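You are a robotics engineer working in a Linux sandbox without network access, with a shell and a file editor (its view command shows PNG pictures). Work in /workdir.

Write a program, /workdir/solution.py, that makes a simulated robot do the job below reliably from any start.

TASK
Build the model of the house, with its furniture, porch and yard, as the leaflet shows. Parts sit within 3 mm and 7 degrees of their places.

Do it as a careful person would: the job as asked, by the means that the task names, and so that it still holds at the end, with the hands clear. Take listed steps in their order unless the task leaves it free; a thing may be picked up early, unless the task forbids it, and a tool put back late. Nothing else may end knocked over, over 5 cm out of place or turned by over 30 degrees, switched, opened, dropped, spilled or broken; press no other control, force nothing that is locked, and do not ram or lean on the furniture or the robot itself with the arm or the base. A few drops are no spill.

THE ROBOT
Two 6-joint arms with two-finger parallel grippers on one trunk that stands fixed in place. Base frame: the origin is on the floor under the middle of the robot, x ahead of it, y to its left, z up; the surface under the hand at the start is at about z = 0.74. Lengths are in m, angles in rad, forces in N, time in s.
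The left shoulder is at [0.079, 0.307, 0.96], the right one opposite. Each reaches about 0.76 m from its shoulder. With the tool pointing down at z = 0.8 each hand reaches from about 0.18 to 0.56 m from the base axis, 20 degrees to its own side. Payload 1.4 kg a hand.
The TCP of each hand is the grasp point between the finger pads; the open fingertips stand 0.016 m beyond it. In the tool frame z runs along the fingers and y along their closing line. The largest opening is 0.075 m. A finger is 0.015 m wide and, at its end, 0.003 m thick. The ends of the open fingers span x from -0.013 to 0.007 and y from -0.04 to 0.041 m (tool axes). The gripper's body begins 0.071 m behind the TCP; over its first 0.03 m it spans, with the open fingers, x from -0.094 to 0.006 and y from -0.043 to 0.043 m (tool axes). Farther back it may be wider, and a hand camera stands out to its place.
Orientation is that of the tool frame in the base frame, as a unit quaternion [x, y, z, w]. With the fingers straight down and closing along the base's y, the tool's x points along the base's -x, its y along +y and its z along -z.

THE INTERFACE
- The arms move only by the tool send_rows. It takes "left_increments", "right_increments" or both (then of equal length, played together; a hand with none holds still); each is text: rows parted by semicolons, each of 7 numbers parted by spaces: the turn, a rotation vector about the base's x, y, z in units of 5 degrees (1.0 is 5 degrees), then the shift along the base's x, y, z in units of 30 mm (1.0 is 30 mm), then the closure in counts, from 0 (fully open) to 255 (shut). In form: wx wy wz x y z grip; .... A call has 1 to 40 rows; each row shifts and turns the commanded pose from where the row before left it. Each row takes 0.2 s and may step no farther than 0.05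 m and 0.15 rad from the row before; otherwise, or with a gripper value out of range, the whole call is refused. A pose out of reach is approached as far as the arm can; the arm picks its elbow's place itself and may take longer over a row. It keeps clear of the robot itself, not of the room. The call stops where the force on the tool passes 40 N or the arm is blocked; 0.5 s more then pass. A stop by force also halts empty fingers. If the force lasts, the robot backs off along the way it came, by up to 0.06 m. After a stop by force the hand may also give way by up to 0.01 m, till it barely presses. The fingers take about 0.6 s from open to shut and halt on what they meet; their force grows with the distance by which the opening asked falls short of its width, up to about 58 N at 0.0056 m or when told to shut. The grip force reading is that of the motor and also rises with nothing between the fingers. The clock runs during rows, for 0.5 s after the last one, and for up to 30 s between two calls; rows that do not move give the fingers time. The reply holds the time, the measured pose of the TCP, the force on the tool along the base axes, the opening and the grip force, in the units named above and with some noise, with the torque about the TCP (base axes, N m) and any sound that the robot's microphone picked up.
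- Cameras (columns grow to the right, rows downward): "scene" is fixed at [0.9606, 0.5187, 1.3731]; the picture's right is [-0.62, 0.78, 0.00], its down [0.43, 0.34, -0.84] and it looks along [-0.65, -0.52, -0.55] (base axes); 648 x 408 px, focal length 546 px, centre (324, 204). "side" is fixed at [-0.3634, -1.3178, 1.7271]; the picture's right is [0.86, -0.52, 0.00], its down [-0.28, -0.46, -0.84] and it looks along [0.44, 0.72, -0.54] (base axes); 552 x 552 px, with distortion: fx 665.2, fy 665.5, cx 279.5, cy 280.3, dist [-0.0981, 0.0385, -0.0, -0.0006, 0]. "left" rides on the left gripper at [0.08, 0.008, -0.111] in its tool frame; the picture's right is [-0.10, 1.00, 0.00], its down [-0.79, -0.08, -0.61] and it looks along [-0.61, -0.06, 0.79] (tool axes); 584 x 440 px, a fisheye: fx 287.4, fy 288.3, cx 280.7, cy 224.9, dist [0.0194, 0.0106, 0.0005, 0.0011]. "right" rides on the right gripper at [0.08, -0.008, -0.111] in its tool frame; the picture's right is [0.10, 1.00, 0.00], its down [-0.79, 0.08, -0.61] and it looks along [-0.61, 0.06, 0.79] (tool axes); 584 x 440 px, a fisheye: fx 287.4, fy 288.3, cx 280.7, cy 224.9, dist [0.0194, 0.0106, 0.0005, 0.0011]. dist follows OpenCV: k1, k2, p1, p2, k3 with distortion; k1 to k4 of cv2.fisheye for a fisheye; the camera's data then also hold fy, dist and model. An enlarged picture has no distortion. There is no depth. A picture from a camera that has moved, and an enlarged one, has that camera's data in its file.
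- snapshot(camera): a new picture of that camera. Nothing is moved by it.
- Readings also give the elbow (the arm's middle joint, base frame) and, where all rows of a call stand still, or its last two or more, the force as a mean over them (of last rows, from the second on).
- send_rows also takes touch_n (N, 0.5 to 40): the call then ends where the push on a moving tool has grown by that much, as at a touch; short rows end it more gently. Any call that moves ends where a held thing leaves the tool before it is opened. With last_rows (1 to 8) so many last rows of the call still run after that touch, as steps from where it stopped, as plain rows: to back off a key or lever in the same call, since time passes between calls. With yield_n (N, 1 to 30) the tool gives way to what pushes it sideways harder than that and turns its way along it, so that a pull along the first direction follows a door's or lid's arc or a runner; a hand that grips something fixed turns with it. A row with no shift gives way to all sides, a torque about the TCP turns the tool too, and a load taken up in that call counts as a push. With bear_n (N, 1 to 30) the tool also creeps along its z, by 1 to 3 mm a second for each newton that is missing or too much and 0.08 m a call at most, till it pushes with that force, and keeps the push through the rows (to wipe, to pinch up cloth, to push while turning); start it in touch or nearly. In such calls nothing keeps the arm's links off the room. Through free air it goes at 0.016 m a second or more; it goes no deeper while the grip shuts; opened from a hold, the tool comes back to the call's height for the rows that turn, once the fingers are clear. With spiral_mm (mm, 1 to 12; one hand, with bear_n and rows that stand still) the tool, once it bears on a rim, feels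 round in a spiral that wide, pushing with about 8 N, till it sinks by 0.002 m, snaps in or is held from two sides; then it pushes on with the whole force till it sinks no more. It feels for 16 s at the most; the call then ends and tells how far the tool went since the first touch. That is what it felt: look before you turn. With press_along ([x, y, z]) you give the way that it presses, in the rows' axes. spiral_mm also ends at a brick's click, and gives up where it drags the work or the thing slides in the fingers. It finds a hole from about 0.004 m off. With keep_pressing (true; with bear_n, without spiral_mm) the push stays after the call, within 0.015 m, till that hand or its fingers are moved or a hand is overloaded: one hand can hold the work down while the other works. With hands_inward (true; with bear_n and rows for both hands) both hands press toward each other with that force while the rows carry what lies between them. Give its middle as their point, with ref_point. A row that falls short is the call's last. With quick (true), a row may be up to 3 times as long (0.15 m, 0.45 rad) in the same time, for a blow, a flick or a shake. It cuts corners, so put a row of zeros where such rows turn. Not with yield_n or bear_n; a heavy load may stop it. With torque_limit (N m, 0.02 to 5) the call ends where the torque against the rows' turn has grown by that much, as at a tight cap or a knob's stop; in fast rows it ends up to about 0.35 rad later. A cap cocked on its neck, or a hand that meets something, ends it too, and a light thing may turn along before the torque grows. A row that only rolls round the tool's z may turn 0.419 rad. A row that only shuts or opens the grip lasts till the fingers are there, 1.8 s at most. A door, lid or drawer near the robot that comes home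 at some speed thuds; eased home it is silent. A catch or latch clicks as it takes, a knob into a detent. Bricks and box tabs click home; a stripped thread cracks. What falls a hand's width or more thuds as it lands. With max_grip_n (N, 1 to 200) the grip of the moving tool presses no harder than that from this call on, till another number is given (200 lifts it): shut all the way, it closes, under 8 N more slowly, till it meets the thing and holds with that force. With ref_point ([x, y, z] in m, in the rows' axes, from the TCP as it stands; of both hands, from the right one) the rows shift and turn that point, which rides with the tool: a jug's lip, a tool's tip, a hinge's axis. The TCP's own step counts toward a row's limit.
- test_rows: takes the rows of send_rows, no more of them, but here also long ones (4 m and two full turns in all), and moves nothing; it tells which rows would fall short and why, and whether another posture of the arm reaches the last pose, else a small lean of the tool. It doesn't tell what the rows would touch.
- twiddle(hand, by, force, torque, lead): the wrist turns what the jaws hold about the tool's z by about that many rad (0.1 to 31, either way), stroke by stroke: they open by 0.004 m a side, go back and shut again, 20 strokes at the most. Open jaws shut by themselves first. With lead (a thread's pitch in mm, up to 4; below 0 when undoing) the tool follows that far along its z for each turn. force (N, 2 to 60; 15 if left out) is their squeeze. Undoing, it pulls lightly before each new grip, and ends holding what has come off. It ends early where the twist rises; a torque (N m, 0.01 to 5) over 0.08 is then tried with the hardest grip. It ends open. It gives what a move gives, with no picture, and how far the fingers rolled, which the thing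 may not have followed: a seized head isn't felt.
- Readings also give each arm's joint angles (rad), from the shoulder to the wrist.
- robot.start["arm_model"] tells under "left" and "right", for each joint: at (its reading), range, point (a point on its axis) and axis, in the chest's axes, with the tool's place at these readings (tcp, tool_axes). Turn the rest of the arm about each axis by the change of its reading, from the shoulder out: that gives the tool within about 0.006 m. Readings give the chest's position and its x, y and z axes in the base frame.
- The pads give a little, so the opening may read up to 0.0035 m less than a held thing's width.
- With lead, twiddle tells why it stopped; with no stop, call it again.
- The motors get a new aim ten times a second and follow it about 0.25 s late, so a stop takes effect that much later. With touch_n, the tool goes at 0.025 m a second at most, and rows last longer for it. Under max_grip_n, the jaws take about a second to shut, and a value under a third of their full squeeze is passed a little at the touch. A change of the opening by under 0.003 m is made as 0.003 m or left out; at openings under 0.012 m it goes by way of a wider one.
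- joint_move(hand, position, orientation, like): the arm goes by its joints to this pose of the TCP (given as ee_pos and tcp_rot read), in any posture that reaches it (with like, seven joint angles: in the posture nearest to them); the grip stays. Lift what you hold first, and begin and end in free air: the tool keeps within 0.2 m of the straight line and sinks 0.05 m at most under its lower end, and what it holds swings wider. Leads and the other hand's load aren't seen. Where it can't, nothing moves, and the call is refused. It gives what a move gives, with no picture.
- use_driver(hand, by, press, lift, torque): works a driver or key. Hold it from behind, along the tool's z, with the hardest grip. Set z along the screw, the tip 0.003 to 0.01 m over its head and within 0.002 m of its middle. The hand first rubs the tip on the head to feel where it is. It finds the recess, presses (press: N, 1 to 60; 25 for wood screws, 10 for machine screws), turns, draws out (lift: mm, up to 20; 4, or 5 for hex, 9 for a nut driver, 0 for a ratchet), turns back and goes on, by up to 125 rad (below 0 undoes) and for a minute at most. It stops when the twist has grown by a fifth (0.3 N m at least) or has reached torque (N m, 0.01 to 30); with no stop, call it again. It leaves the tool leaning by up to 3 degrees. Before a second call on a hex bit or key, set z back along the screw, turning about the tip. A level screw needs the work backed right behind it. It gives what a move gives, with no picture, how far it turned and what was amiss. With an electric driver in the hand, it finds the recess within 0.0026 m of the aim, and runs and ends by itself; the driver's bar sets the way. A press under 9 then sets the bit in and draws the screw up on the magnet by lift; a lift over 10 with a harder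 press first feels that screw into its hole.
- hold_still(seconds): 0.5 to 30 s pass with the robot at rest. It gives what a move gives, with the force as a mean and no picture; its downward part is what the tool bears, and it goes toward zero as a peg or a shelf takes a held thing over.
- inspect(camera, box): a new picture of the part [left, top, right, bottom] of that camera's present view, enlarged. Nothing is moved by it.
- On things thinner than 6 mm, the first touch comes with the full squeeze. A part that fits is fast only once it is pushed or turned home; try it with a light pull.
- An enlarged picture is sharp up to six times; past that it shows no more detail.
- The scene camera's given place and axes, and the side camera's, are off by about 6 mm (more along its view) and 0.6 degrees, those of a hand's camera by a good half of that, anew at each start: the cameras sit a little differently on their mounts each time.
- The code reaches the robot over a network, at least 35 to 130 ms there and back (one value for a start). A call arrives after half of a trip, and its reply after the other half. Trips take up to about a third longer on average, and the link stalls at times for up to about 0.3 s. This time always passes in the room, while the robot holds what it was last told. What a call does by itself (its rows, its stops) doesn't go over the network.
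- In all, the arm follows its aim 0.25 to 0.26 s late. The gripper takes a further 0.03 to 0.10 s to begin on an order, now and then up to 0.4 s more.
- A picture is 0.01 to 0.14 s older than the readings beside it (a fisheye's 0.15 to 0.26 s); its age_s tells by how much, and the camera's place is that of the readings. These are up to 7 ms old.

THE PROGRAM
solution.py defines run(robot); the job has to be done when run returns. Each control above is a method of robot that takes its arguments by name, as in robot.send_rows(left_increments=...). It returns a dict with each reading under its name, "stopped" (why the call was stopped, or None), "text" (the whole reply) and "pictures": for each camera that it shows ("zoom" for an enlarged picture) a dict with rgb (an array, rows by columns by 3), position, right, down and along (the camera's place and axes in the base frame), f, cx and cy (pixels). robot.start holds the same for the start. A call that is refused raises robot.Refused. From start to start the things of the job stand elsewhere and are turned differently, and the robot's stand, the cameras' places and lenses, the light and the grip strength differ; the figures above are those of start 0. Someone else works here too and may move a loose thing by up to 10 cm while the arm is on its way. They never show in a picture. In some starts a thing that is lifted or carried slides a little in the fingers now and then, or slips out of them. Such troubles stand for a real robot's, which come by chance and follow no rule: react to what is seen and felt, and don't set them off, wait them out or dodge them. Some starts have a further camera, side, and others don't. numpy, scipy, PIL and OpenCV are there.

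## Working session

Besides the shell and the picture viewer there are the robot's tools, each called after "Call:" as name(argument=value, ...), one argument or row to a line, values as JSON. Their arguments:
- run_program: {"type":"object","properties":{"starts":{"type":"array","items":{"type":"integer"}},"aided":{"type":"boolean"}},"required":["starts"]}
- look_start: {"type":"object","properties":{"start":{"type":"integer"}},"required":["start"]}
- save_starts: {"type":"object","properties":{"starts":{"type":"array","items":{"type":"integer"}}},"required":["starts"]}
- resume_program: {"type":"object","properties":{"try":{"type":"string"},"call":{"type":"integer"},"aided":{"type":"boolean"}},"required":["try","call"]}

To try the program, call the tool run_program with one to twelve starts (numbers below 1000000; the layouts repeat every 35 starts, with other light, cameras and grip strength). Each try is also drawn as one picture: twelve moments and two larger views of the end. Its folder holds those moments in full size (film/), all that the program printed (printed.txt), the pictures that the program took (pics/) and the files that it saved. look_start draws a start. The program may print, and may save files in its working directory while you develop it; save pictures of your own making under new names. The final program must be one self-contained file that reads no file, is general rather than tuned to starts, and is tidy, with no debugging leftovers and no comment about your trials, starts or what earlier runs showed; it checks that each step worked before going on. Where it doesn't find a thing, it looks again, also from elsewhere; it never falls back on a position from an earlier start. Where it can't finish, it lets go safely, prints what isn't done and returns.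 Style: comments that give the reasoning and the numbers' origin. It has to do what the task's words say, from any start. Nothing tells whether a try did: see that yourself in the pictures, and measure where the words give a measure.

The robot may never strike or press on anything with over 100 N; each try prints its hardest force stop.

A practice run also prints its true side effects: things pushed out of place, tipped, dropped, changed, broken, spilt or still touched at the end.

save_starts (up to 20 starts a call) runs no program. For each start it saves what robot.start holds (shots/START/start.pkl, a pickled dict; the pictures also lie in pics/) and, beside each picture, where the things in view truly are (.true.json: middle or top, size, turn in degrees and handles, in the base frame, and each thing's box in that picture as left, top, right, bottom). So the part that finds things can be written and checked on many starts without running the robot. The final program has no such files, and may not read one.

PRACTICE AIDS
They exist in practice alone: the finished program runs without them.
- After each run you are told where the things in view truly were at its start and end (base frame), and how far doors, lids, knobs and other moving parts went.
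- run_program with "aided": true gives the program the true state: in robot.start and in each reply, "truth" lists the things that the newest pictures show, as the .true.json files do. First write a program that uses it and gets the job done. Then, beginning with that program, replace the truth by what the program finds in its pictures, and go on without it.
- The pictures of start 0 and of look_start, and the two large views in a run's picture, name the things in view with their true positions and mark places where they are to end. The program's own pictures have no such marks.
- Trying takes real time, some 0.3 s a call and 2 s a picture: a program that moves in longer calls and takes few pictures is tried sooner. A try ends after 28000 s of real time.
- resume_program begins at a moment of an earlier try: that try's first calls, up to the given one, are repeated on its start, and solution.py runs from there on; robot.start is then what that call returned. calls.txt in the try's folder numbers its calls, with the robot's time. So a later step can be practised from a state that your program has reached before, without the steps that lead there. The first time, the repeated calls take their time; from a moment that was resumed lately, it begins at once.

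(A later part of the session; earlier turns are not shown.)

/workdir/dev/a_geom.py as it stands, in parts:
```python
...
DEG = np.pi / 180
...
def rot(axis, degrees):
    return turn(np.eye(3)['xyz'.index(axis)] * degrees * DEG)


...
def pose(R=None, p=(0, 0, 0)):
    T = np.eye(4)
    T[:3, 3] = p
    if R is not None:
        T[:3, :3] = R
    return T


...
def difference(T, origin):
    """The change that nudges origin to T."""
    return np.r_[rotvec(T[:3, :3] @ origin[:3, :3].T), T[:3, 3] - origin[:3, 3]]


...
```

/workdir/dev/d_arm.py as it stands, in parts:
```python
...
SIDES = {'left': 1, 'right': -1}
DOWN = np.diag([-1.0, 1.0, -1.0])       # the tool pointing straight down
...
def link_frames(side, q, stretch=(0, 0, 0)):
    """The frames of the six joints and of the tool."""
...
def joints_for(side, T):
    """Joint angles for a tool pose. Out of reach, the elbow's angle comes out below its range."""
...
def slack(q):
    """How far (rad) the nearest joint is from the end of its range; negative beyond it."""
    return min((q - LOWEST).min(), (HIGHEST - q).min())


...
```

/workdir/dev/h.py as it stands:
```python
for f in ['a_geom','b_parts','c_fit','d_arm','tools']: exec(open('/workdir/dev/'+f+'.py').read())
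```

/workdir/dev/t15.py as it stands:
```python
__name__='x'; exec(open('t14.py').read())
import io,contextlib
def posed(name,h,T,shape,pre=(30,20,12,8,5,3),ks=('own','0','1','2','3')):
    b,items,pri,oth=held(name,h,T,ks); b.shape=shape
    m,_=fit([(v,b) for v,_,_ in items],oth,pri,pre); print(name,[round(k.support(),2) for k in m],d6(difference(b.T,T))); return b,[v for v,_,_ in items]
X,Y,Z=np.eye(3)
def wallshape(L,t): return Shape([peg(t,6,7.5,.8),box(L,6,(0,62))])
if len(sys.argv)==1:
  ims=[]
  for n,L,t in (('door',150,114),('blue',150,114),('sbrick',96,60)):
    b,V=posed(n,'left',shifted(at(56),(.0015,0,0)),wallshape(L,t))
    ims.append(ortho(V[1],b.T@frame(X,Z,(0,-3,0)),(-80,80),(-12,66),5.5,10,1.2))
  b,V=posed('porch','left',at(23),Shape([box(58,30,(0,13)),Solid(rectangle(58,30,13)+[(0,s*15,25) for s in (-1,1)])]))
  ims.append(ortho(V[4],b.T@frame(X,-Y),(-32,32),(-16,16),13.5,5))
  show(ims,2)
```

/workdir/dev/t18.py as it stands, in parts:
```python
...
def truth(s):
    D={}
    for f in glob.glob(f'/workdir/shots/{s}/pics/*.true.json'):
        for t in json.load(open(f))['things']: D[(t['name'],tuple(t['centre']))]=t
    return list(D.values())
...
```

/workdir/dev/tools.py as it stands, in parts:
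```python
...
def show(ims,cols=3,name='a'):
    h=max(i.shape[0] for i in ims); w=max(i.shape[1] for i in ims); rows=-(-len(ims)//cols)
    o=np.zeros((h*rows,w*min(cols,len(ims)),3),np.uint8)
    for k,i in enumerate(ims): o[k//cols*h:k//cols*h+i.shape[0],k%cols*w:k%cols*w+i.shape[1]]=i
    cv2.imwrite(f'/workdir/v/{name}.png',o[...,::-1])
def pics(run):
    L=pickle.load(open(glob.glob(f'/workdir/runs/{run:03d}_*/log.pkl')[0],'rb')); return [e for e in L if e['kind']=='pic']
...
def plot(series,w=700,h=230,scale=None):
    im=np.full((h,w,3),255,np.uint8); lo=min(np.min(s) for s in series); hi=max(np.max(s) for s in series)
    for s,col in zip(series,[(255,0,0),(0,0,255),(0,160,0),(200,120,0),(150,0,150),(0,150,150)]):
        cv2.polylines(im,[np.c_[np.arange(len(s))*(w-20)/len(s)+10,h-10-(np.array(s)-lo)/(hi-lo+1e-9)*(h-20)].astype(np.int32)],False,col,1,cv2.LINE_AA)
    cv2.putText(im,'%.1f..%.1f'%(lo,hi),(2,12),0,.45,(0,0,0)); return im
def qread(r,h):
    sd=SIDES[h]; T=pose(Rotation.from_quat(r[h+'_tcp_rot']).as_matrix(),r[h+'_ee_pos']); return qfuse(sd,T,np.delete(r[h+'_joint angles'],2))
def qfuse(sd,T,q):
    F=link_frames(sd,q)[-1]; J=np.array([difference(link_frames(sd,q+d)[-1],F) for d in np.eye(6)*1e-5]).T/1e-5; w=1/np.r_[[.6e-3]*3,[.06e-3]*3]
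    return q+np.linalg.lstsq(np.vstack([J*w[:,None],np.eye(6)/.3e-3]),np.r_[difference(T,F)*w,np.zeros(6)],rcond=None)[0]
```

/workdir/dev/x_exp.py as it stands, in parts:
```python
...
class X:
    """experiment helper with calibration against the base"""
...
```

View /workdir/shots/0/pics/000_scene.png

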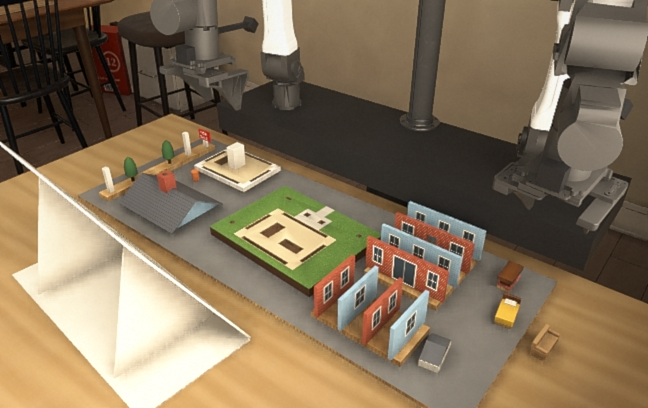

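View /workdir/shots/0/pics/000_side.png

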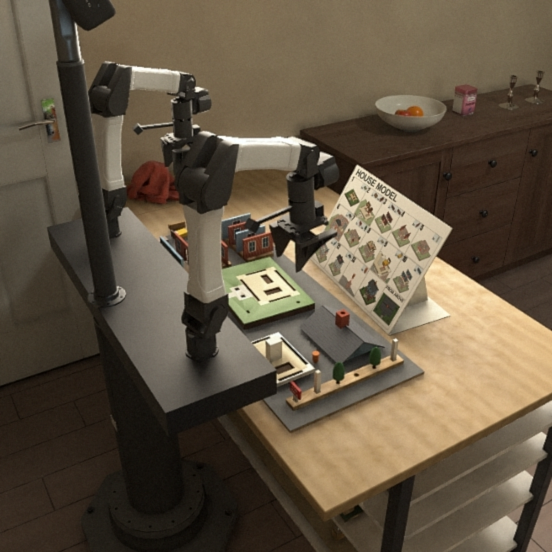

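```bash
cd /workdir/dev; cat > t21.py <<'E'
exec(open('t18.py').read().split("if __name__")[0])
for s in range(35):
    T=truth(s); g=lambda n:[t for t in T if n in t['name']]
    d=g('doorway')[0]
    f=lambda t:'(%3.0f,%4.0f,%3.0f y%4.0f t%2.0f)'%(*(np.array(t['centre'])*1000),t['yaw'],t['tilt'])
    print('%2d off %3.0f %3.0f %3.0f'%(s,d['centre'][0]*1000-245,d['centre'][1]*1000-200,d['yaw']),'B',f(g('base')[0])[:-5],*[n[0].upper()+(f(g(n)[0]) if g(n) else '-') for n in ('sofa','table','bed','porch roof')],'tree',f(g('tree')[0])[:13] if g('tree') else '')
E
python3 t21.py; cat t20.py t17.py | head -60
```

```text
 0 off   0   0 -90 B (345, -31,760 y -94 S(314, 432,755 y 177 t 0) T(215, 335,764 y -90 t 0) B(295, 365,764 y  99 t 0) P(432, 313,761 y-170 t 0) tree (315,-440,786
 1 off   0   0 -90 B (345, -50,760 y -90 S(326, 317,764 y -44 t 0) T(239, 363,764 y-140 t 0) B(409, 365,764 y  16 t 0) P(511, 358,761 y-127 t 0) tree (369,-461,782
 2 off   0   0 -90 B (315, -26,760 y  89 S(316, 378,764 y -40 t 0) T(245, 427,753 y  68 t86) B(407, 440,755 y 161 t 0) P(507, 326,761 y  28 t 0) tree (315,-440,786
 3 off   0   0 -90 B (345, -50,760 y -90 S(532, 362,760 y 135 t14) T(215, 335,764 y -90 t 0) B(367, 406,762 y  18 t24) P(468, 437,752 y -98 t 0) tree (315,-440,786
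 4 off   0 -50 -90 B (341, -80,760 y -96 S(522, 406,755 y -99 t 0) T(215, 285,764 y -90 t 0) B(357, 323,764 y 106 t 0) P(459, 348,761 y -42 t 0) tree (315,-490,786
 5 off  50 -50 -90 B (395,-100,760 y -90 S(485, 390,755 y-159 t 0) T(265, 285,764 y -90 t 0) B(377, 385,755 y -26 t 0) P(593, 269,757 y-121 t20) tree (373,-432,782
 6 off   0   0 -90 B (359, -15,760 y -12 S(491, 435,755 y  27 t 0) T(241, 398,764 y-111 t 0) B(403, 306,764 y  85 t 0) P(402, 380,761 y -43 t 0) tree (315,-440,786
 7 off   0   0 -90 B (345, -50,760 y -90 S(286, 441,755 y 148 t 0) T(244, 370,764 y  25 t 0) B(345, 343,764 y 167 t 0) P(526, 419,752 y -12 t 0) tree (315,-440,786
 8 off   0 -50 -90 B (345,-100,760 y -90 S(300, 290,764 y -90 t 0) T(244, 336,764 y -38 t 0) B(536, 344,755 y-152 t 0) P(414, 386,752 y -45 t 0) tree (315,-490,786
 9 off  50 -50 -90 B (395,-100,760 y -90 S(417, 294,764 y 104 t 0) T(285, 342,764 y-171 t 0) B(465, 383,755 y 100 t 0) P(349, 367,758 y-100 t11) tree (373,-380,782
10 off 100 -50 -90 B (445,-100,760 y -90 S(379, 359,761 y -97 t20) T(315, 285,764 y -90 t 0) B(585, 380,755 y -50 t 0) P(608, 265,761 y -36 t 0) tree (418,-460,782
11 off  33 -48 -91 B (374, -99,760 y -91 S(319, 293,764 y  32 t 0) T(275, 350,764 y -92 t 0) B(468, 299,764 y  95 t 0) P(397, 360,760 y  52 t13) tree (334,-458,782
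12 off   0   0 -90 B (345, -50,760 y -90 S(499, 415,755 y   8 t 5) T(215, 335,764 y -90 t 0) B(363, 324,764 y 160 t 0) P(513, 344,761 y 164 t 0) tree (315,-440,786
13 off  50 -50 -90 B (395,-100,760 y -90 S(397, 364,755 y 176 t 0) T(265, 285,764 y -90 t 0) B(530, 284,764 y  42 t 0) P(547, 348,761 y-163 t 0) tree (365,-490,786
14 off   0   0 -90 B (345, -50,760 y -90 S(496, 368,764 y 169 t 0) T(215, 335,764 y -90 t 0) B(385, 430,755 y -91 t 0) P(542, 308,757 y-158 t 9) tree (322,-412,782
15 off 100 -50 -90 B (445,-100,760 y -90 S(476, 304,764 y 166 t 0) T(341, 332,764 y -72 t 0) B(643, 330,755 y-157 t 0) P(557, 385,752 y 171 t 0) tree (419,-459,782
16 off  46 -49 -92 B (384,-101,760 y -92 S(562, 362,755 y -35 t 0) T(264, 287,764 y -92 t 0) B(376, 313,764 y 137 t 0) P(486, 340,761 y-174 t 0) tree (343,-490,786
17 off   0   0 -90 B (345, -50,760 y -90 S(535, 317,755 y  57 t 2) T(245, 383,764 y 132 t 0) B(368, 319,764 y  53 t 0) P(499, 386,761 y-169 t 0) tree (315,-440,786
18 off  50 -50 -90 B (395,-100,760 y -90 S(372, 384,755 y  90 t 0) T(288, 274,764 y-130 t 0) B(306, 383,755 y 131 t 0) P(448, 310,761 y-111 t 0) tree (374,-466,782
19 off   0   0 -90 B (367, -28,760 y 175 S(501, 434,752 y 173 t90) T(215, 335,764 y -90 t 0) B(409, 387,764 y-156 t 0) P(488, 348,761 y-153 t 0) tree (309,-408,782
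20 off   0   0 -90 B (345, -50,760 y -90 S(469, 435,752 y  50 t90) T(215, 335,764 y -90 t 0) B(483, 301,764 y -95 t 0) P(340, 437,752 y-128 t 0) tree (316,-413,782
21 off  50 -50 -90 B (395,-100,760 y -90 S(421, 277,764 y  82 t 0) T(265, 285,764 y -90 t 0) B(544, 374,755 y  99 t 0) P(317, 366,758 y  85 t12) tree (365,-490,786
22 off   0   0 -90 B (353, -60,760 y -87 S(477, 364,764 y -41 t 0) T(215, 335,764 y -90 t 0) B(354, 352,764 y  25 t 0) P(357, 416,757 y-179 t20) tree (315,-440,786
23 off 100 -50 -90 B (445,-100,760 y -90 S(546, 368,759 y-142 t15) T(342, 275,764 y 143 t 0) B(514, 296,764 y-127 t 0) P(643, 340,757 y-139 t 9) tree (405,-466,782
24 off   0   0 -90 B (345, -50,760 y -90 S(329, 368,764 y -76 t 0) T(235, 354,764 y  38 t 0) B(537, 334,759 y 125 t12) P(472, 437,752 y -31 t 0) tree (315,-440,786
25 off   0   0 -90 B (345, -50,760 y -90 S(376, 334,764 y -17 t 0) T(215, 335,764 y -90 t 0) B(262, 438,755 y  27 t 0) P(528, 382,759 y -19 t12) tree (315,-440,786
26 off   0 -50 -90 B (345,-100,760 y -90 S(340, 387,755 y -64 t 0) T(240, 296,764 y -53 t 0) B(438, 296,764 y   6 t 0) P(490, 419,752 y-129 t 0) tree (315,-490,786
27 off   0   0 -90 B (345, -50,760 y -90 S(326, 363,764 y 134 t 0) T(220, 435,755 y 151 t 0) B(541, 378,755 y  64 t 2) P(373, 438,752 y  49 t 0) tree (322,-418,782
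28 off   0   0 -90 B (357,   2,760 y   2 S(499, 431,755 y 158 t 0) T(215, 335,764 y -90 t 0) B(539, 336,755 y   0 t 0) P(290, 407,760 y-120 t14) tree (298,-407,782
29 off   0   0 -90 B (337, -52,760 y  94 S(357, 428,755 y  39 t 0) T(242, 340,764 y  48 t 0) B(450, 317,764 y-141 t 0) P(535, 381,752 y -79 t 0) tree (315,-440,786
30 off   0   0 -90 B (345, -50,760 y -90 S(380, 408,762 y 127 t21) T(229, 408,762 y 175 t21) B(474, 343,764 y-141 t 0) P(303, 382,761 y -95 t 0) tree (315,-440,786
31 off  36 -46 -90 B (380, -96,760 y -90 S(438, 390,755 y 159 t 0) T(274, 270,764 y-151 t 0) B(489, 290,764 y 120 t 0) P(320, 367,759 y 140 t13) tree (348,-486,786
32 off   3  -1 -90 B (349, -51,760 y -90 S(295, 312,764 y -33 t 0) T(218, 334,764 y -90 t 0) B(341, 420,759 y 134 t13) P(445, 383,761 y -27 t 0) tree (319,-441,786
33 off   0   0 -90 B (365, -78,760 y 167 S(377, 420,755 y-162 t 0) T(215, 335,764 y -90 t 0) B(458, 437,755 y -73 t 0) P(296, 327,761 y-116 t 0) tree (315,-440,786
34 off   0 -50 -90 B (345,-100,760 y -90 S(370, 288,764 y  82 t 0) T(240, 366,760 y-174 t15) B(336, 390,755 y 152 t 0) P(495, 338,761 y-123 t 0) tree (314,-467,782
import sys; sys.argv.append('x'); exec(open('t15.py').read())
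E=pics(10); ims=[]
def table(p,k): return Shape([box(p['px'],p['py'],(-p['pd'],0)),box(p['rw'],p['rl'],(0,p['rh'])),box(p['W'],p['L'],(p['z1'],p['H']))]+[box(p['lw'],sorted((s*p['l0'],s*p['l1'])),(p['rh'],p['z1'])) for s in (-1,1)])
ims+=run('table','left',shifted(at(26,90),(.004,0,0)),table,dict(px=22,py=44,pd=7.5,rw=24,rl=46,rh=2,W=26,L=50,z1=14,H=22,lw=18,l0=14,l1=18))
def floor(p,k):
    lines=outline(rectangle(136,96,p['H']))
    for s in (-1,1): lines+=outline(rectangle(116.6,8.5,p['H'],(0,52*s)))+outline(rectangle(8.5,63,p['H'],(72*s,0)))
    lines+=outline(rectangle(26.5,44.5,p['H'],(42,0)))
    return Shape([box(p['L'],p['W'],(0,p['H'])),box(p['bx'],p['by'],(p['H'],p['bh'])),Solid(rectangle(p['px'],p['py'],0)+rectangle(p['qx'],p['qy'],-p['pd']))],lines)
ims+=run('floor','right',at(51,180),floor,dict(L=158,W=118,H=12,bx=22,by=32,bh=62,px=137,py=97,qx=133,qy=93,pd=6))
E=pics(9)
def sofa(p,k): return Shape([box(p['px'],p['py'],(-p['pd'],0)),box(p['L'],p['W'],(0,p['h1'])),box(p['Lb'],(p['W']/2-p['tb'],p['W']/2),(p['h1'],p['H']))]+[box(sorted((s*p['L']/2,s*(p['L']/2-p['ta']))),(-p['W']/2,p['W']/2-p['tb']),(p['h1'],p['h2'])) for s in(-1,1)])
ims+=run('sofa','left',shifted(pose(rot('x',-2.7)@rot('y',1.1))@at(17),(.0062,.0007,0)),sofa,dict(px=44,py=18,pd=7.5,L=50,W=24,h1=11,Lb=50,tb=6,H=22,ta=5,h2=16),pre=(12,8))
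show(ims,5)
import sys; sys.argv.append('x'); exec(open('t15.py').read())
def roof(p,k):
    sl=lambda s:Solid([(x,s*y,z) for x in (-p['L']/2,p['L']/2) for y,z in ((0,p['zr']),(0,p['zr']-p['t']),(p['W']/2,p['ze']),(p['W']/2-p['u'],p['ze']-p['v']))])
    return Shape([sl(1),sl(-1),Solid(rectangle(p['gl'],p['gw'],0)+[(s*p['gl']/2,0,p['gz']) for s in(-1,1)]),box(p['cx'],p['cy'],(30,p['zc'])),Solid(rectangle(p['px'],p['py'],0)+rectangle(p['qx'],p['qy'],-p['pd']))],outline(circle(p['d'],p['zc'])))
P=dict(L=176,W=136,zr=43,t=4,ze=-1,u=1.7,v=2.5,gl=160,gw=120,gz=39,cx=24,cy=24,zc=73,px=137,py=97,qx=130,qy=90,pd=7,d=12)
b,items,pri,oth=held('roof','right',shifted(at(69,-90),(.004,0,0)))
E7=pickle.load(open('e7.pkl','rb')); b2=Body(None,pose(rot('z',-90),(0.420,-0.306,0.756))); pri.append(Prior(b2,b2.T,spread((.1,.1,1),(3,3,1))))
for i in (10,11,13,15,17,27,31):
    v=vw(E7[i]); items.append((v,b2,0)); pri.append(Prior(v.camera,v.camera.T,spread(.12,.6)))
O=lambda v,bb:oth if bb is b else []
pfit(roof,P,[],items,pri,O,reaches=(20,12)); pfit(roof,P,list(P),items,pri,O,reaches=(14,10,8,6,4,3),psd=3); print(b2.T[:3,3],heading(b2.T))
show([cv2.resize(draw(v,[bb],[bb]+O(v,bb),scale=1),None,fx=.75,fy=.75,interpolation=cv2.INTER_AREA) for v,bb,_ in [items[i] for i in (0,1,2,4,6,7,9,11)]],4)
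V=[v for v,_,_ in items]; e=apply(inv(b.T),V[1].camera.T[:3,3]); s=np.sign(e[0]); print(e)
ims=[ortho(V[1],b.T@frame(s*Y,Z,(s*x,0,0)),(-72,72),(-12,50),6,10,1.2) for x in (86.5,78,68)]
ims.append(ortho(V[4],b.T@frame(X,-Y,(0,0,0)),(-90,90),(-70,70),3,10))
show(ims,2)
E7=pickle.load(open('e7.pkl','rb')); V=lambda i:vw(E7[i])
show([ortho(V(37),pose(None,(.27,.2,.762)),(-110,110),(-90,90),3,20,1.5),ortho(V(45),pose(None,(.44,.2,.762)),(-110,110),(-90,110),3,20,1.5),ortho(V(51),pose(None,(.44,.2,.762)),(-110,110),(-90,110),3,20,1.5),
 ortho(V(47),pose(None,(.44,.27,.761))@frame(X,Z,(0,3,0)),(-55,55),(-10,66),6,10,1.5),ortho(V(45),pose(None,(.335,.2,.761))@frame(Y,Z,(3,0,0)),(-80,80),(-10,66),4,10,1.5),ortho(V(24),pose(None,(.34,-.44,.762)),(-165,165),(-60,40),2,20)],3,'b')
```

```bash
cd /workdir/dev; cat > t22.py <<'E'
exec(open('h.py').read())
S=pickle.load(open(glob.glob('/workdir/runs/010*/steps.pkl')[0],'rb'))
qc=np.array([joints_for(-1,s[0]) for s in S]); qr=np.array([qfuse(-1,s[1],np.delete(s[3],2)) for s in S])
show([plot([(qc[:,j]-qc[0,j])*1e3,(qr[:,j]-qc[0,j])*1e3],600,170) for j in range(6)],2)
P=pickle.load(open(glob.glob('/workdir/runs/010*/probe.pkl')[0],'rb'))
print(P[0]); print(P[5])
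L=pickle.load(open(glob.glob('/workdir/runs/009*/log.pkl')[0],'rb'))
mv=[e for e in L if e['kind']=='move']
print(mv[3]['r'].keys()); print(mv[20]['r']['text'])
for h in SIDES:
    m=[e for e in mv if e['h']==h]; qc=np.array([joints_for(SIDES[h],e['cmd']) for e in m]); qr=np.array([qread(e['r'],h) for e in m]); dq=np.diff(qr,axis=0); lag=(qc-qr)[1:]
    for j in range(6):
        a=lag[(dq[:,j]>.02),j]*1e3; b=lag[(dq[:,j]<-.02),j]*1e3
        print(h,j,'up',len(a),np.percentile(a,[10,50,90]).round(1),'down',len(b),np.percentile(b,[10,50,90]).round(1))
E
python3 t22.py
```

```text
(-0.45, 0.77, 0, "right hand would fall short: row 16, 17, 18, 19 (row 16: the arm would meet the robot's body; short by 0.01 m and 0.0 rad; no clear posture reaches the last pose from here)")
(-0.45, 0.82, -90, 'every row is in reach')
dict_keys(['stopped', 'text', 't', 'left_ee_pos', 'left_tcp_rot', 'left_ft_force', 'left_mean force', 'left_wrist_torque', 'left_opening', 'left_grip_force', 'left_joint angles', 'left_elbow', 'right_ee_pos', 'right_tcp_rot', 'right_ft_force', 'right_mean force', 'right_wrist_torque', 'right_opening', 'right_grip_force', 'right_joint angles', 'right_elbow', "right joints allow a turn about the tool's z of", 'chest position', 'chest axes'])
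t: 80.2
left_ee_pos: [0.3482, -0.0347, 0.88]
left_tcp_rot: [0.393, 0.918, -0.018, 0.041]
left_ft_force: [0.3, 0.3, -0.7]
left_mean force: [-1.48, 1.35, -0.59]
left_wrist_torque: [0.03, -0.01, -0.01]
left_opening: 0.0
left_grip_force: 41.7
left_joint angles: [0.857, 0.817, 0.0, 1.063, 1.173, 1.574, 0.047]
left_elbow: [0.1988, 0.139, 1.1409]
right_ee_pos: [0.2819, -0.3351, 0.964]
right_tcp_rot: [-0.009, 0.992, -0.004, 0.123]
right_ft_force: [0.9, 0.3, 0.1]
right_mean force: [1.28, 0.2, 0.35]
right_wrist_torque: [0.0, 0.04, -0.01]
right_opening: 0.075
right_grip_force: 0.1
right_joint angles: [-0.148, -0.244, 0.0, 2.087, 1.052, 1.541, -0.161]
right_elbow: [0.0169, -0.294, 1.2159]
left joints allow a turn about the tool's z of: [2.094, -2.094]
chest position: [-0.0001, 0.0001, 0.96]
chest axes: [[1.0, 0.0, 0.0], [0.0, 1.0, 0.0], [0.0, 0.0, 1.0]]
left 0 up 43 [-3.5  3.2  9.2] down 40 [-7.7 -1.6  2.7]
left 1 up 63 [ 1.5 13.6 32.1] down 71 [-9.5  0.7  9.4]
left 2 up 81 [-19.3   1.2  10.2] down 55 [-41.3  -4.9   1.7]
left 3 up 64 [-4.1  5.3 30.7] down 71 [-11.9  -3.1  21.4]
left 4 up 32 [-6.6  6.7 14. ] down 35 [-9.7  2.5 15.1]
left 5 up 48 [-11.3  -1.6   6.2] down 40 [-14.1  -5.3   4.5]
right 0 up 33 [-2.6  1.4  4.5] down 34 [-5.4 -1.6  3.1]
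right 1 up 46 [-5.8  0.4 13. ] down 53 [-17.8  -8.5   2.5]
right 2 up 57 [-4.9  6.9 18.5] down 44 [-17.3  -1.    6.4]
right 3 up 50 [-5.7  0.6 17.6] down 49 [-29.5  -9.    6.7]
right 4 up 23 [-2.8  7.2 11.4] down 22 [-10.7  -5.9  -0.2]
right 5 up 37 [-0.5  5.4 13.6] down 30 [-7.1  1.6  8.9]
```

View /workdir/v/a.png

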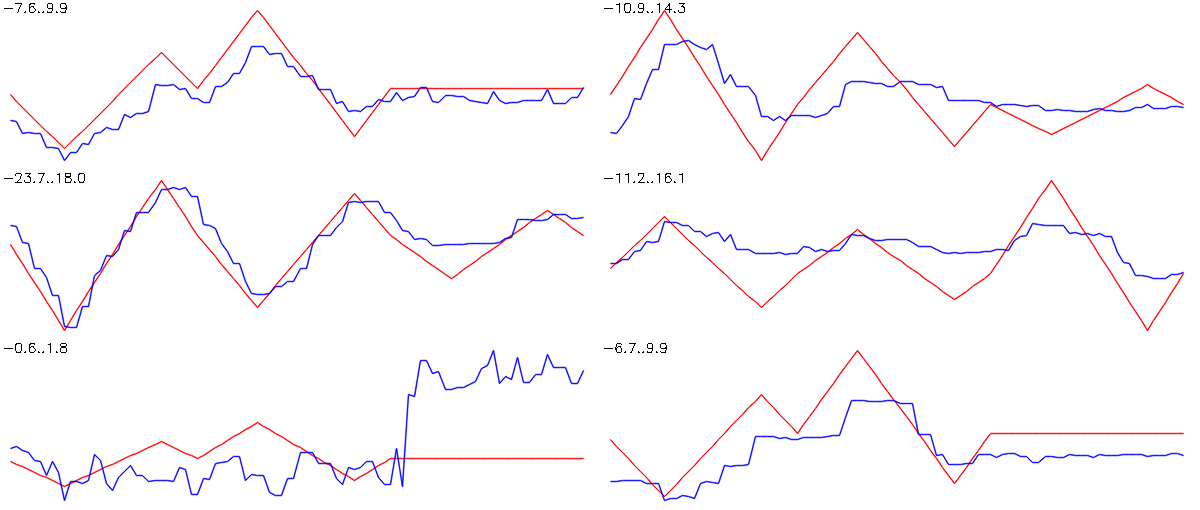

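```bash
cd /workdir/dev; cat > e6.py <<'E'
def run(robot):
    x=X(robot,None)
    def cfg(name,Rl,Rr,P=(0.33,0,0.95)):
        for h,R in (('left',Rl),('right',Rr)):
            T=pose(R,np.array(P)-0.07*R[:,2]); q=joints_for(SIDES[h],T); q2=joints_for(SIDES[h],pose(R,P))
            if min(slack(q),slack(q2))<0: print(name,'unreach',h,q.round(2),q2.round(2)); return
        rows={}
        for h,R in (('left',Rl),('right',Rr)):
            Ts=[pose(R,np.array(P)-d*R[:,2]) for d in np.arange(0.07,-0.031,-0.005)]
            q0,q1=joints_for(SIDES[h],x.cmd[h]),joints_for(SIDES[h],Ts[0])
            Ts=[link_frames(SIDES[h],q0+(q1-q0)*(i+1)/10)[-1] for i in range(9)]+Ts
            c=x.cmd[h]; o=[]
            for T in Ts: d=difference(T,c); c=T; o.append(' '.join('%.5f'%v for v in [*(d[:3]/DEG/5),*(d[3:]/.03)])+' 150')
            rows[h+'_increments']=';'.join(o)
        r=robot.test_rows(**rows); print(name,r['text'][:420]); return rows
    for a in (30,45,60,75):
        cfg('tilt %d cam down'%a,rot('x',-a)@rot('z',-90)@DOWN,rot('x',a)@rot('z',90)@DOWN)
        cfg('tilt %d cam up'%a,rot('x',-a)@rot('z',90)@DOWN,rot('x',a)@rot('z',-90)@DOWN)
        cfg('tilt %d side'%a,rot('x',-a)@DOWN,rot('x',a)@DOWN)
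        rows=cfg('tilt %d crossed'%a,rot('x',-a)@DOWN,rot('x',a)@rot('z',90)@DOWN)
E
cat a_geom.py b_parts.py c_fit.py d_arm.py x_exp.py e6.py > ../solution.py
```

```text
(no output)
```

Call:
run_program(
  starts=[1],
)

```text
start 1: the program ran to its end; ended at 1 s after 12 calls; force stops 0; side effects: none; picture: runs/011_start1/film.png
truly, at the start (base frame, m): model lawn base middle [0.345, -0.05, 0.76], turned -90.0 degrees; brick doorway wall middle [0.245, 0.2, 0.788], turned -90.0 degrees; long brick wall middle [0.335, 0.2, 0.788], turned -90.0 degrees; short brick wall middle [0.44, 0.135, 0.788], turned 0.0 degrees; short brick wall middle [0.44, 0.225, 0.788], turned 0.0 degrees; long blue wall middle [0.2, 0.2, 0.788], turned -90.0 degrees; long blue wall middle [0.29, 0.2, 0.788], turned -90.0 degrees; short blue wall middle [0.44, 0.18, 0.788], turned 0.0 degrees; short blue wall middle [0.44, 0.27, 0.788], turned 0.0 degrees; tiny dining table middle [0.239, 0.363, 0.764], turned -140.0 degrees; tiny sofa middle [0.326, 0.317, 0.764], turned -44.0 degrees; tiny bed middle [0.409, 0.365, 0.764], turned 16.0 degrees; porch column middle [0.47, -0.44, 0.785], turned -90.0 degrees; porch column middle [0.26, -0.44, 0.785], turned -90.0 degrees; porch roof middle [0.511, 0.358, 0.761], turned -127.0 degrees; model tree middle [0.369, -0.461, 0.782], turned -140.0 degrees
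truly, at the end (base frame, m): model lawn base middle [0.345, -0.05, 0.76], turned -90.0 degrees; brick doorway wall middle [0.245, 0.2, 0.788], turned -90.0 degrees; long brick wall middle [0.335, 0.2, 0.788], turned -90.0 degrees; short brick wall middle [0.44, 0.135, 0.788], turned 0.0 degrees; short brick wall middle [0.44, 0.225, 0.788], turned 0.0 degrees; long blue wall middle [0.2, 0.2, 0.788], turned -90.0 degrees; long blue wall middle [0.29, 0.2, 0.788], turned -90.0 degrees; short blue wall middle [0.44, 0.18, 0.788], turned 0.0 degrees; short blue wall middle [0.44, 0.27, 0.788], turned 0.0 degrees; tiny dining table middle [0.239, 0.363, 0.764], turned -140.0 degrees; tiny sofa middle [0.326, 0.317, 0.764], turned -44.0 degrees; tiny bed middle [0.409, 0.365, 0.764], turned 16.0 degrees; porch column middle [0.47, -0.44, 0.785], turned -90.0 degrees; porch column middle [0.26, -0.44, 0.785], turned -90.0 degrees; porch roof middle [0.511, 0.358, 0.761], turned -127.0 degrees; model tree middle [0.369, -0.461, 0.782], turned -140.0 degrees
tilt 30 cam down left hand would fall short: row 11 (row 11: the arm would meet the other arm; short by 0.004 m and 0.0 rad; another posture of the arm reaches the last pose)
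tilt 30 cam up unreach left [0.49 0.06 1.83 0.99 1.11 2.12] [0.58 0.16 1.97 0.71 1.14 2.22]
tilt 30 side every row is in reach
tilt 30 crossed every row is in reach
tilt 45 cam down left hand would fall short: row 28 (row 28: the arm would meet the other arm; short by 0.005 m and 0.0 rad; another posture of the arm reaches the last pose)
tilt 45 cam up unreach left [0.36 0.   2.08 0.72 0.85 2.06] [0.51 0.13 2.17 0.39 0.91 2.24]
tilt 45 side every row is in reach
tilt 45 crossed every row is in reach
tilt 60 cam down every row is in reach
tilt 60 cam up unreach left [0.27 0.04 2.29 0.38 0.58 2.07] [ 0.46  0.18  2.35 -0.04  0.68  2.35]
tilt 60 side every row is in reach
tilt 60 crossed every row is in reach
tilt 75 cam down every row is in reach
tilt 75 cam up unreach left [ 0.22  0.18  2.5  -0.23  0.34  2.28] [ 0.44  0.35  2.51 -0.73  0.51  2.64]
tilt 75 side every row is in reach
tilt 75 crossed every row is in reach
```

```bash
cd /workdir/dev; mkdir -p old; cp a_geom.py b_parts.py c_fit.py d_arm.py old/; sed -i "s#/workdir/dev/'+f#/workdir/dev/'+('' if f=='tools' else 'old/')+f#" h.py; cat h.py; cat > t23.py <<'E'
exec(open('h.py').read())
E7=pickle.load(open('e7.pkl','rb'))
print([(i,e['cam'][0],e['tag'],e['box'] is not None) for i,e in enumerate(E7)])
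E9=pics(9); print([(i,e['cam'][0],e['tag']) for i,e in enumerate(E9)])
E
python3 t23.py
```

```text
for f in ['a_geom','b_parts','c_fit','d_arm','tools']: exec(open('/workdir/dev/'+('' if f=='tools' else 'old/')+f+'.py').read())
[(0, 'r', 'base', False), (1, 'r', 'base', False), (2, 'r', 'base', False), (3, 'r', 'base', False), (4, 'r', 'floor', False), (5, 'r', 'floorz', True), (6, 'r', 'floor', False), (7, 'r', 'floorz', True), (8, 'r', 'floor', False), (9, 'r', 'floorz', True), (10, 'r', 'roof', False), (11, 'r', 'roofz', True), (12, 'r', 'roof', False), (13, 'r', 'roofz', True), (14, 'r', 'roof', False), (15, 'r', 'roofz', True), (16, 'r', 'roof', False), (17, 'r', 'roofz', True), (18, 'r', 'sign', False), (19, 'r', 'signz', True), (20, 'r', 'sign', False), (21, 'r', 'signz', True), (22, 'r', 'sign', False), (23, 'r', 'signz', True), (24, 'r', 'tree', False), (25, 'r', 'treez', True), (26, 'r', 'tree', False), (27, 'r', 'treez', True), (28, 'r', 'col', False), (29, 'r', 'colz', True), (30, 'r', 'col', False), (31, 'r', 'colz', True), (32, 'l', 'base', False), (33, 'l', 'base', False), (34, 'l', 'base', False), (35, 'l', 'base', False), (36, 'l', 'long', False), (37, 'l', 'longz', True), (38, 'l', 'long', False), (39, 'l', 'longz', True), (40, 'l', 'long', False), (41, 'l', 'longz', True), (42, 'l', 'long', False), (43, 'l', 'longz', True), (44, 'l', 'short', False), (45, 'l', 'shortz', True), (46, 'l', 'short', False), (47, 'l', 'shortz', True), (48, 'l', 'short', False), (49, 'l', 'shortz', True), (50, 'l', 'short', False), (51, 'l', 'shortz', True), (52, 'l', 'table', False), (53, 'l', 'tablez', True), (54, 'l', 'table', False), (55, 'l', 'tablez', True), (56, 'l', 'sofa', False), (57, 'l', 'sofaz', True), (58, 'l', 'sofa', False), (59, 'l', 'sofaz', True), (60, 'l',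 'sofa', False), (61, 'l', 'sofaz', True), (62, 'l', 'bed', False), (63, 'l', 'bedz', True), (64, 'l', 'bed', False), (65, 'l', 'bedz', True), (66, 'l', 'bed', False), (67, 'l', 'bedz', True), (68, 'l', 'porch', False), (69, 'l', 'porchz', True), (70, 'l', 'porch', False), (71, 'l', 'porchz', True), (72, 'l', 'porch', False), (73, 'l', 'porchz', True), (74, 'l', 'own', False), (75, 'l', 'ownz', True), (76, 'r', 'grip', False), (77, 'r', 'gripz', True), (78, 'l', 'own', False), (79, 'l', 'ownz', True), (80, 'r', 'grip', False), (81, 'r', 'gripz', True), (82, 'l', 'own', False), (83, 'l', 'ownz', True), (84, 'r', 'grip', False), (85, 'r', 'gripz', True), (86, 'l', 'own', False), (87, 'l', 'ownz', True), (88, 'r', 'grip', False), (89, 'r', 'gripz', True)]
[(0, 'r', 'cal'), (1, 'r', 'cal'), (2, 'r', 'cal'), (3, 'r', 'cal'), (4, 'r', 'cal'), (5, 'l', 'cal'), (6, 'l', 'cal'), (7, 'l', 'cal'), (8, 'l', 'cal'), (9, 'l', 'cal'), (10, 'r', 'ownz'), (11, 'r', 'ownz'), (12, 'l', 'ownz'), (13, 'l', 'ownz'), (14, 'l', 'sofa_pre'), (15, 'l', 'sofa_prez'), (16, 'l', 'sofa_own'), (17, 'r', 'sofa_0'), (18, 'r', 'sofa_1'), (19, 'r', 'sofa_2'), (20, 'r', 'sofa_3'), (21, 'l', 'table_pre'), (22, 'l', 'table_prez'), (23, 'l', 'table_own'), (24, 'r', 'table_0'), (25, 'r', 'table_1'), (26, 'r', 'table_2'), (27, 'r', 'table_3'), (28, 'l', 'bed_pre'), (29, 'l', 'bed_prez'), (30, 'l', 'bed_own'), (31, 'r', 'bed_0'), (32, 'r', 'bed_1'), (33, 'r', 'bed_2'), (34, 'r', 'bed_3'), (35, 'l', 'porch_pre'), (36, 'l', 'porch_prez'), (37, 'l', 'porch_own'), (38, 'r', 'porch_0'), (39, 'r', 'porch_1'), (40, 'r', 'porch_2'), (41, 'r', 'porch_3'), (42, 'l', 'door_pre'), (43, 'l', 'door_prez'), (44, 'l', 'door_own'), (45, 'r', 'door_0'), (46, 'r', 'door_1'), (47, 'r', 'door_2'), (48, 'r', 'door_3'), (49, 'l', 'brick_pre'),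 (50, 'l', 'brick_prez'), (51, 'l', 'brick_own'), (52, 'r', 'brick_0'), (53, 'r', 'brick_1'), (54, 'r', 'brick_2'), (55, 'r', 'brick_3'), (56, 'l', 'blue_pre'), (57, 'l', 'blue_prez'), (58, 'l', 'blue_own'), (59, 'r', 'blue_0'), (60, 'r', 'blue_1'), (61, 'r', 'blue_2'), (62, 'r', 'blue_3'), (63, 'l', 'sbrick_pre'), (64, 'l', 'sbrick_prez'), (65, 'l', 'sbrick_own'), (66, 'r', 'sbrick_0'), (67, 'r', 'sbrick_1'), (68, 'r', 'sbrick_2'), (69, 'r', 'sbrick_3'), (70, 'l', 'sblue_pre'), (71, 'l', 'sblue_prez'), (72, 'l', 'sblue_own'), (73, 'r', 'sblue_0'), (74, 'r', 'sblue_1'), (75, 'r', 'sblue_2'), (76, 'r', 'sblue_3'), (77, 'r', 'column_pre'), (78, 'r', 'column_prez'), (79, 'r', 'column_own'), (80, 'l', 'column_0'), (81, 'l', 'column_1'), (82, 'l', 'column_2'), (83, 'l', 'column_3'), (84, 'r', 'tree_pre'), (85, 'r', 'tree_prez'), (86, 'r', 'tree_own'), (87, 'l', 'tree_0'), (88, 'l', 'tree_1'), (89, 'l', 'tree_2'), (90, 'l', 'tree_3'), (91, 'r', 'sign_pre'), (92, 'r', 'sign_prez'), (93, 'r', 'sign_own'), (94, 'l', 'sign_0'), (95, 'l', 'sign_1'), (96, 'l', 'sign_2'), (97, 'l', 'sign_3'), (98, 'r', 'pot_pre'), (99, 'r', 'pot_prez'), (100, 'r', 'pot_own'), (101, 'l', 'pot_0'), (102, 'l', 'pot_1'), (103, 'l', 'pot_2'), (104, 'l', 'pot_3'), (105, 'r', 'floor_pre'), (106, 'r', 'floor_prez'), (107, 'r', 'floor_own'), (108, 'l', 'floor_0'), (109, 'l', 'floor_1'), (110, 'l', 'floor_2'), (111, 'l', 'floor_3'), (112, 'r', 'roof_pre'), (113, 'r', 'roof_prez'), (114, 'r', 'roof_own'), (115, 'l', 'roof_0'), (116, 'l', 'roof_1'), (117, 'l', 'roof_2'), (118, 'l', 'roof_3')]
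```

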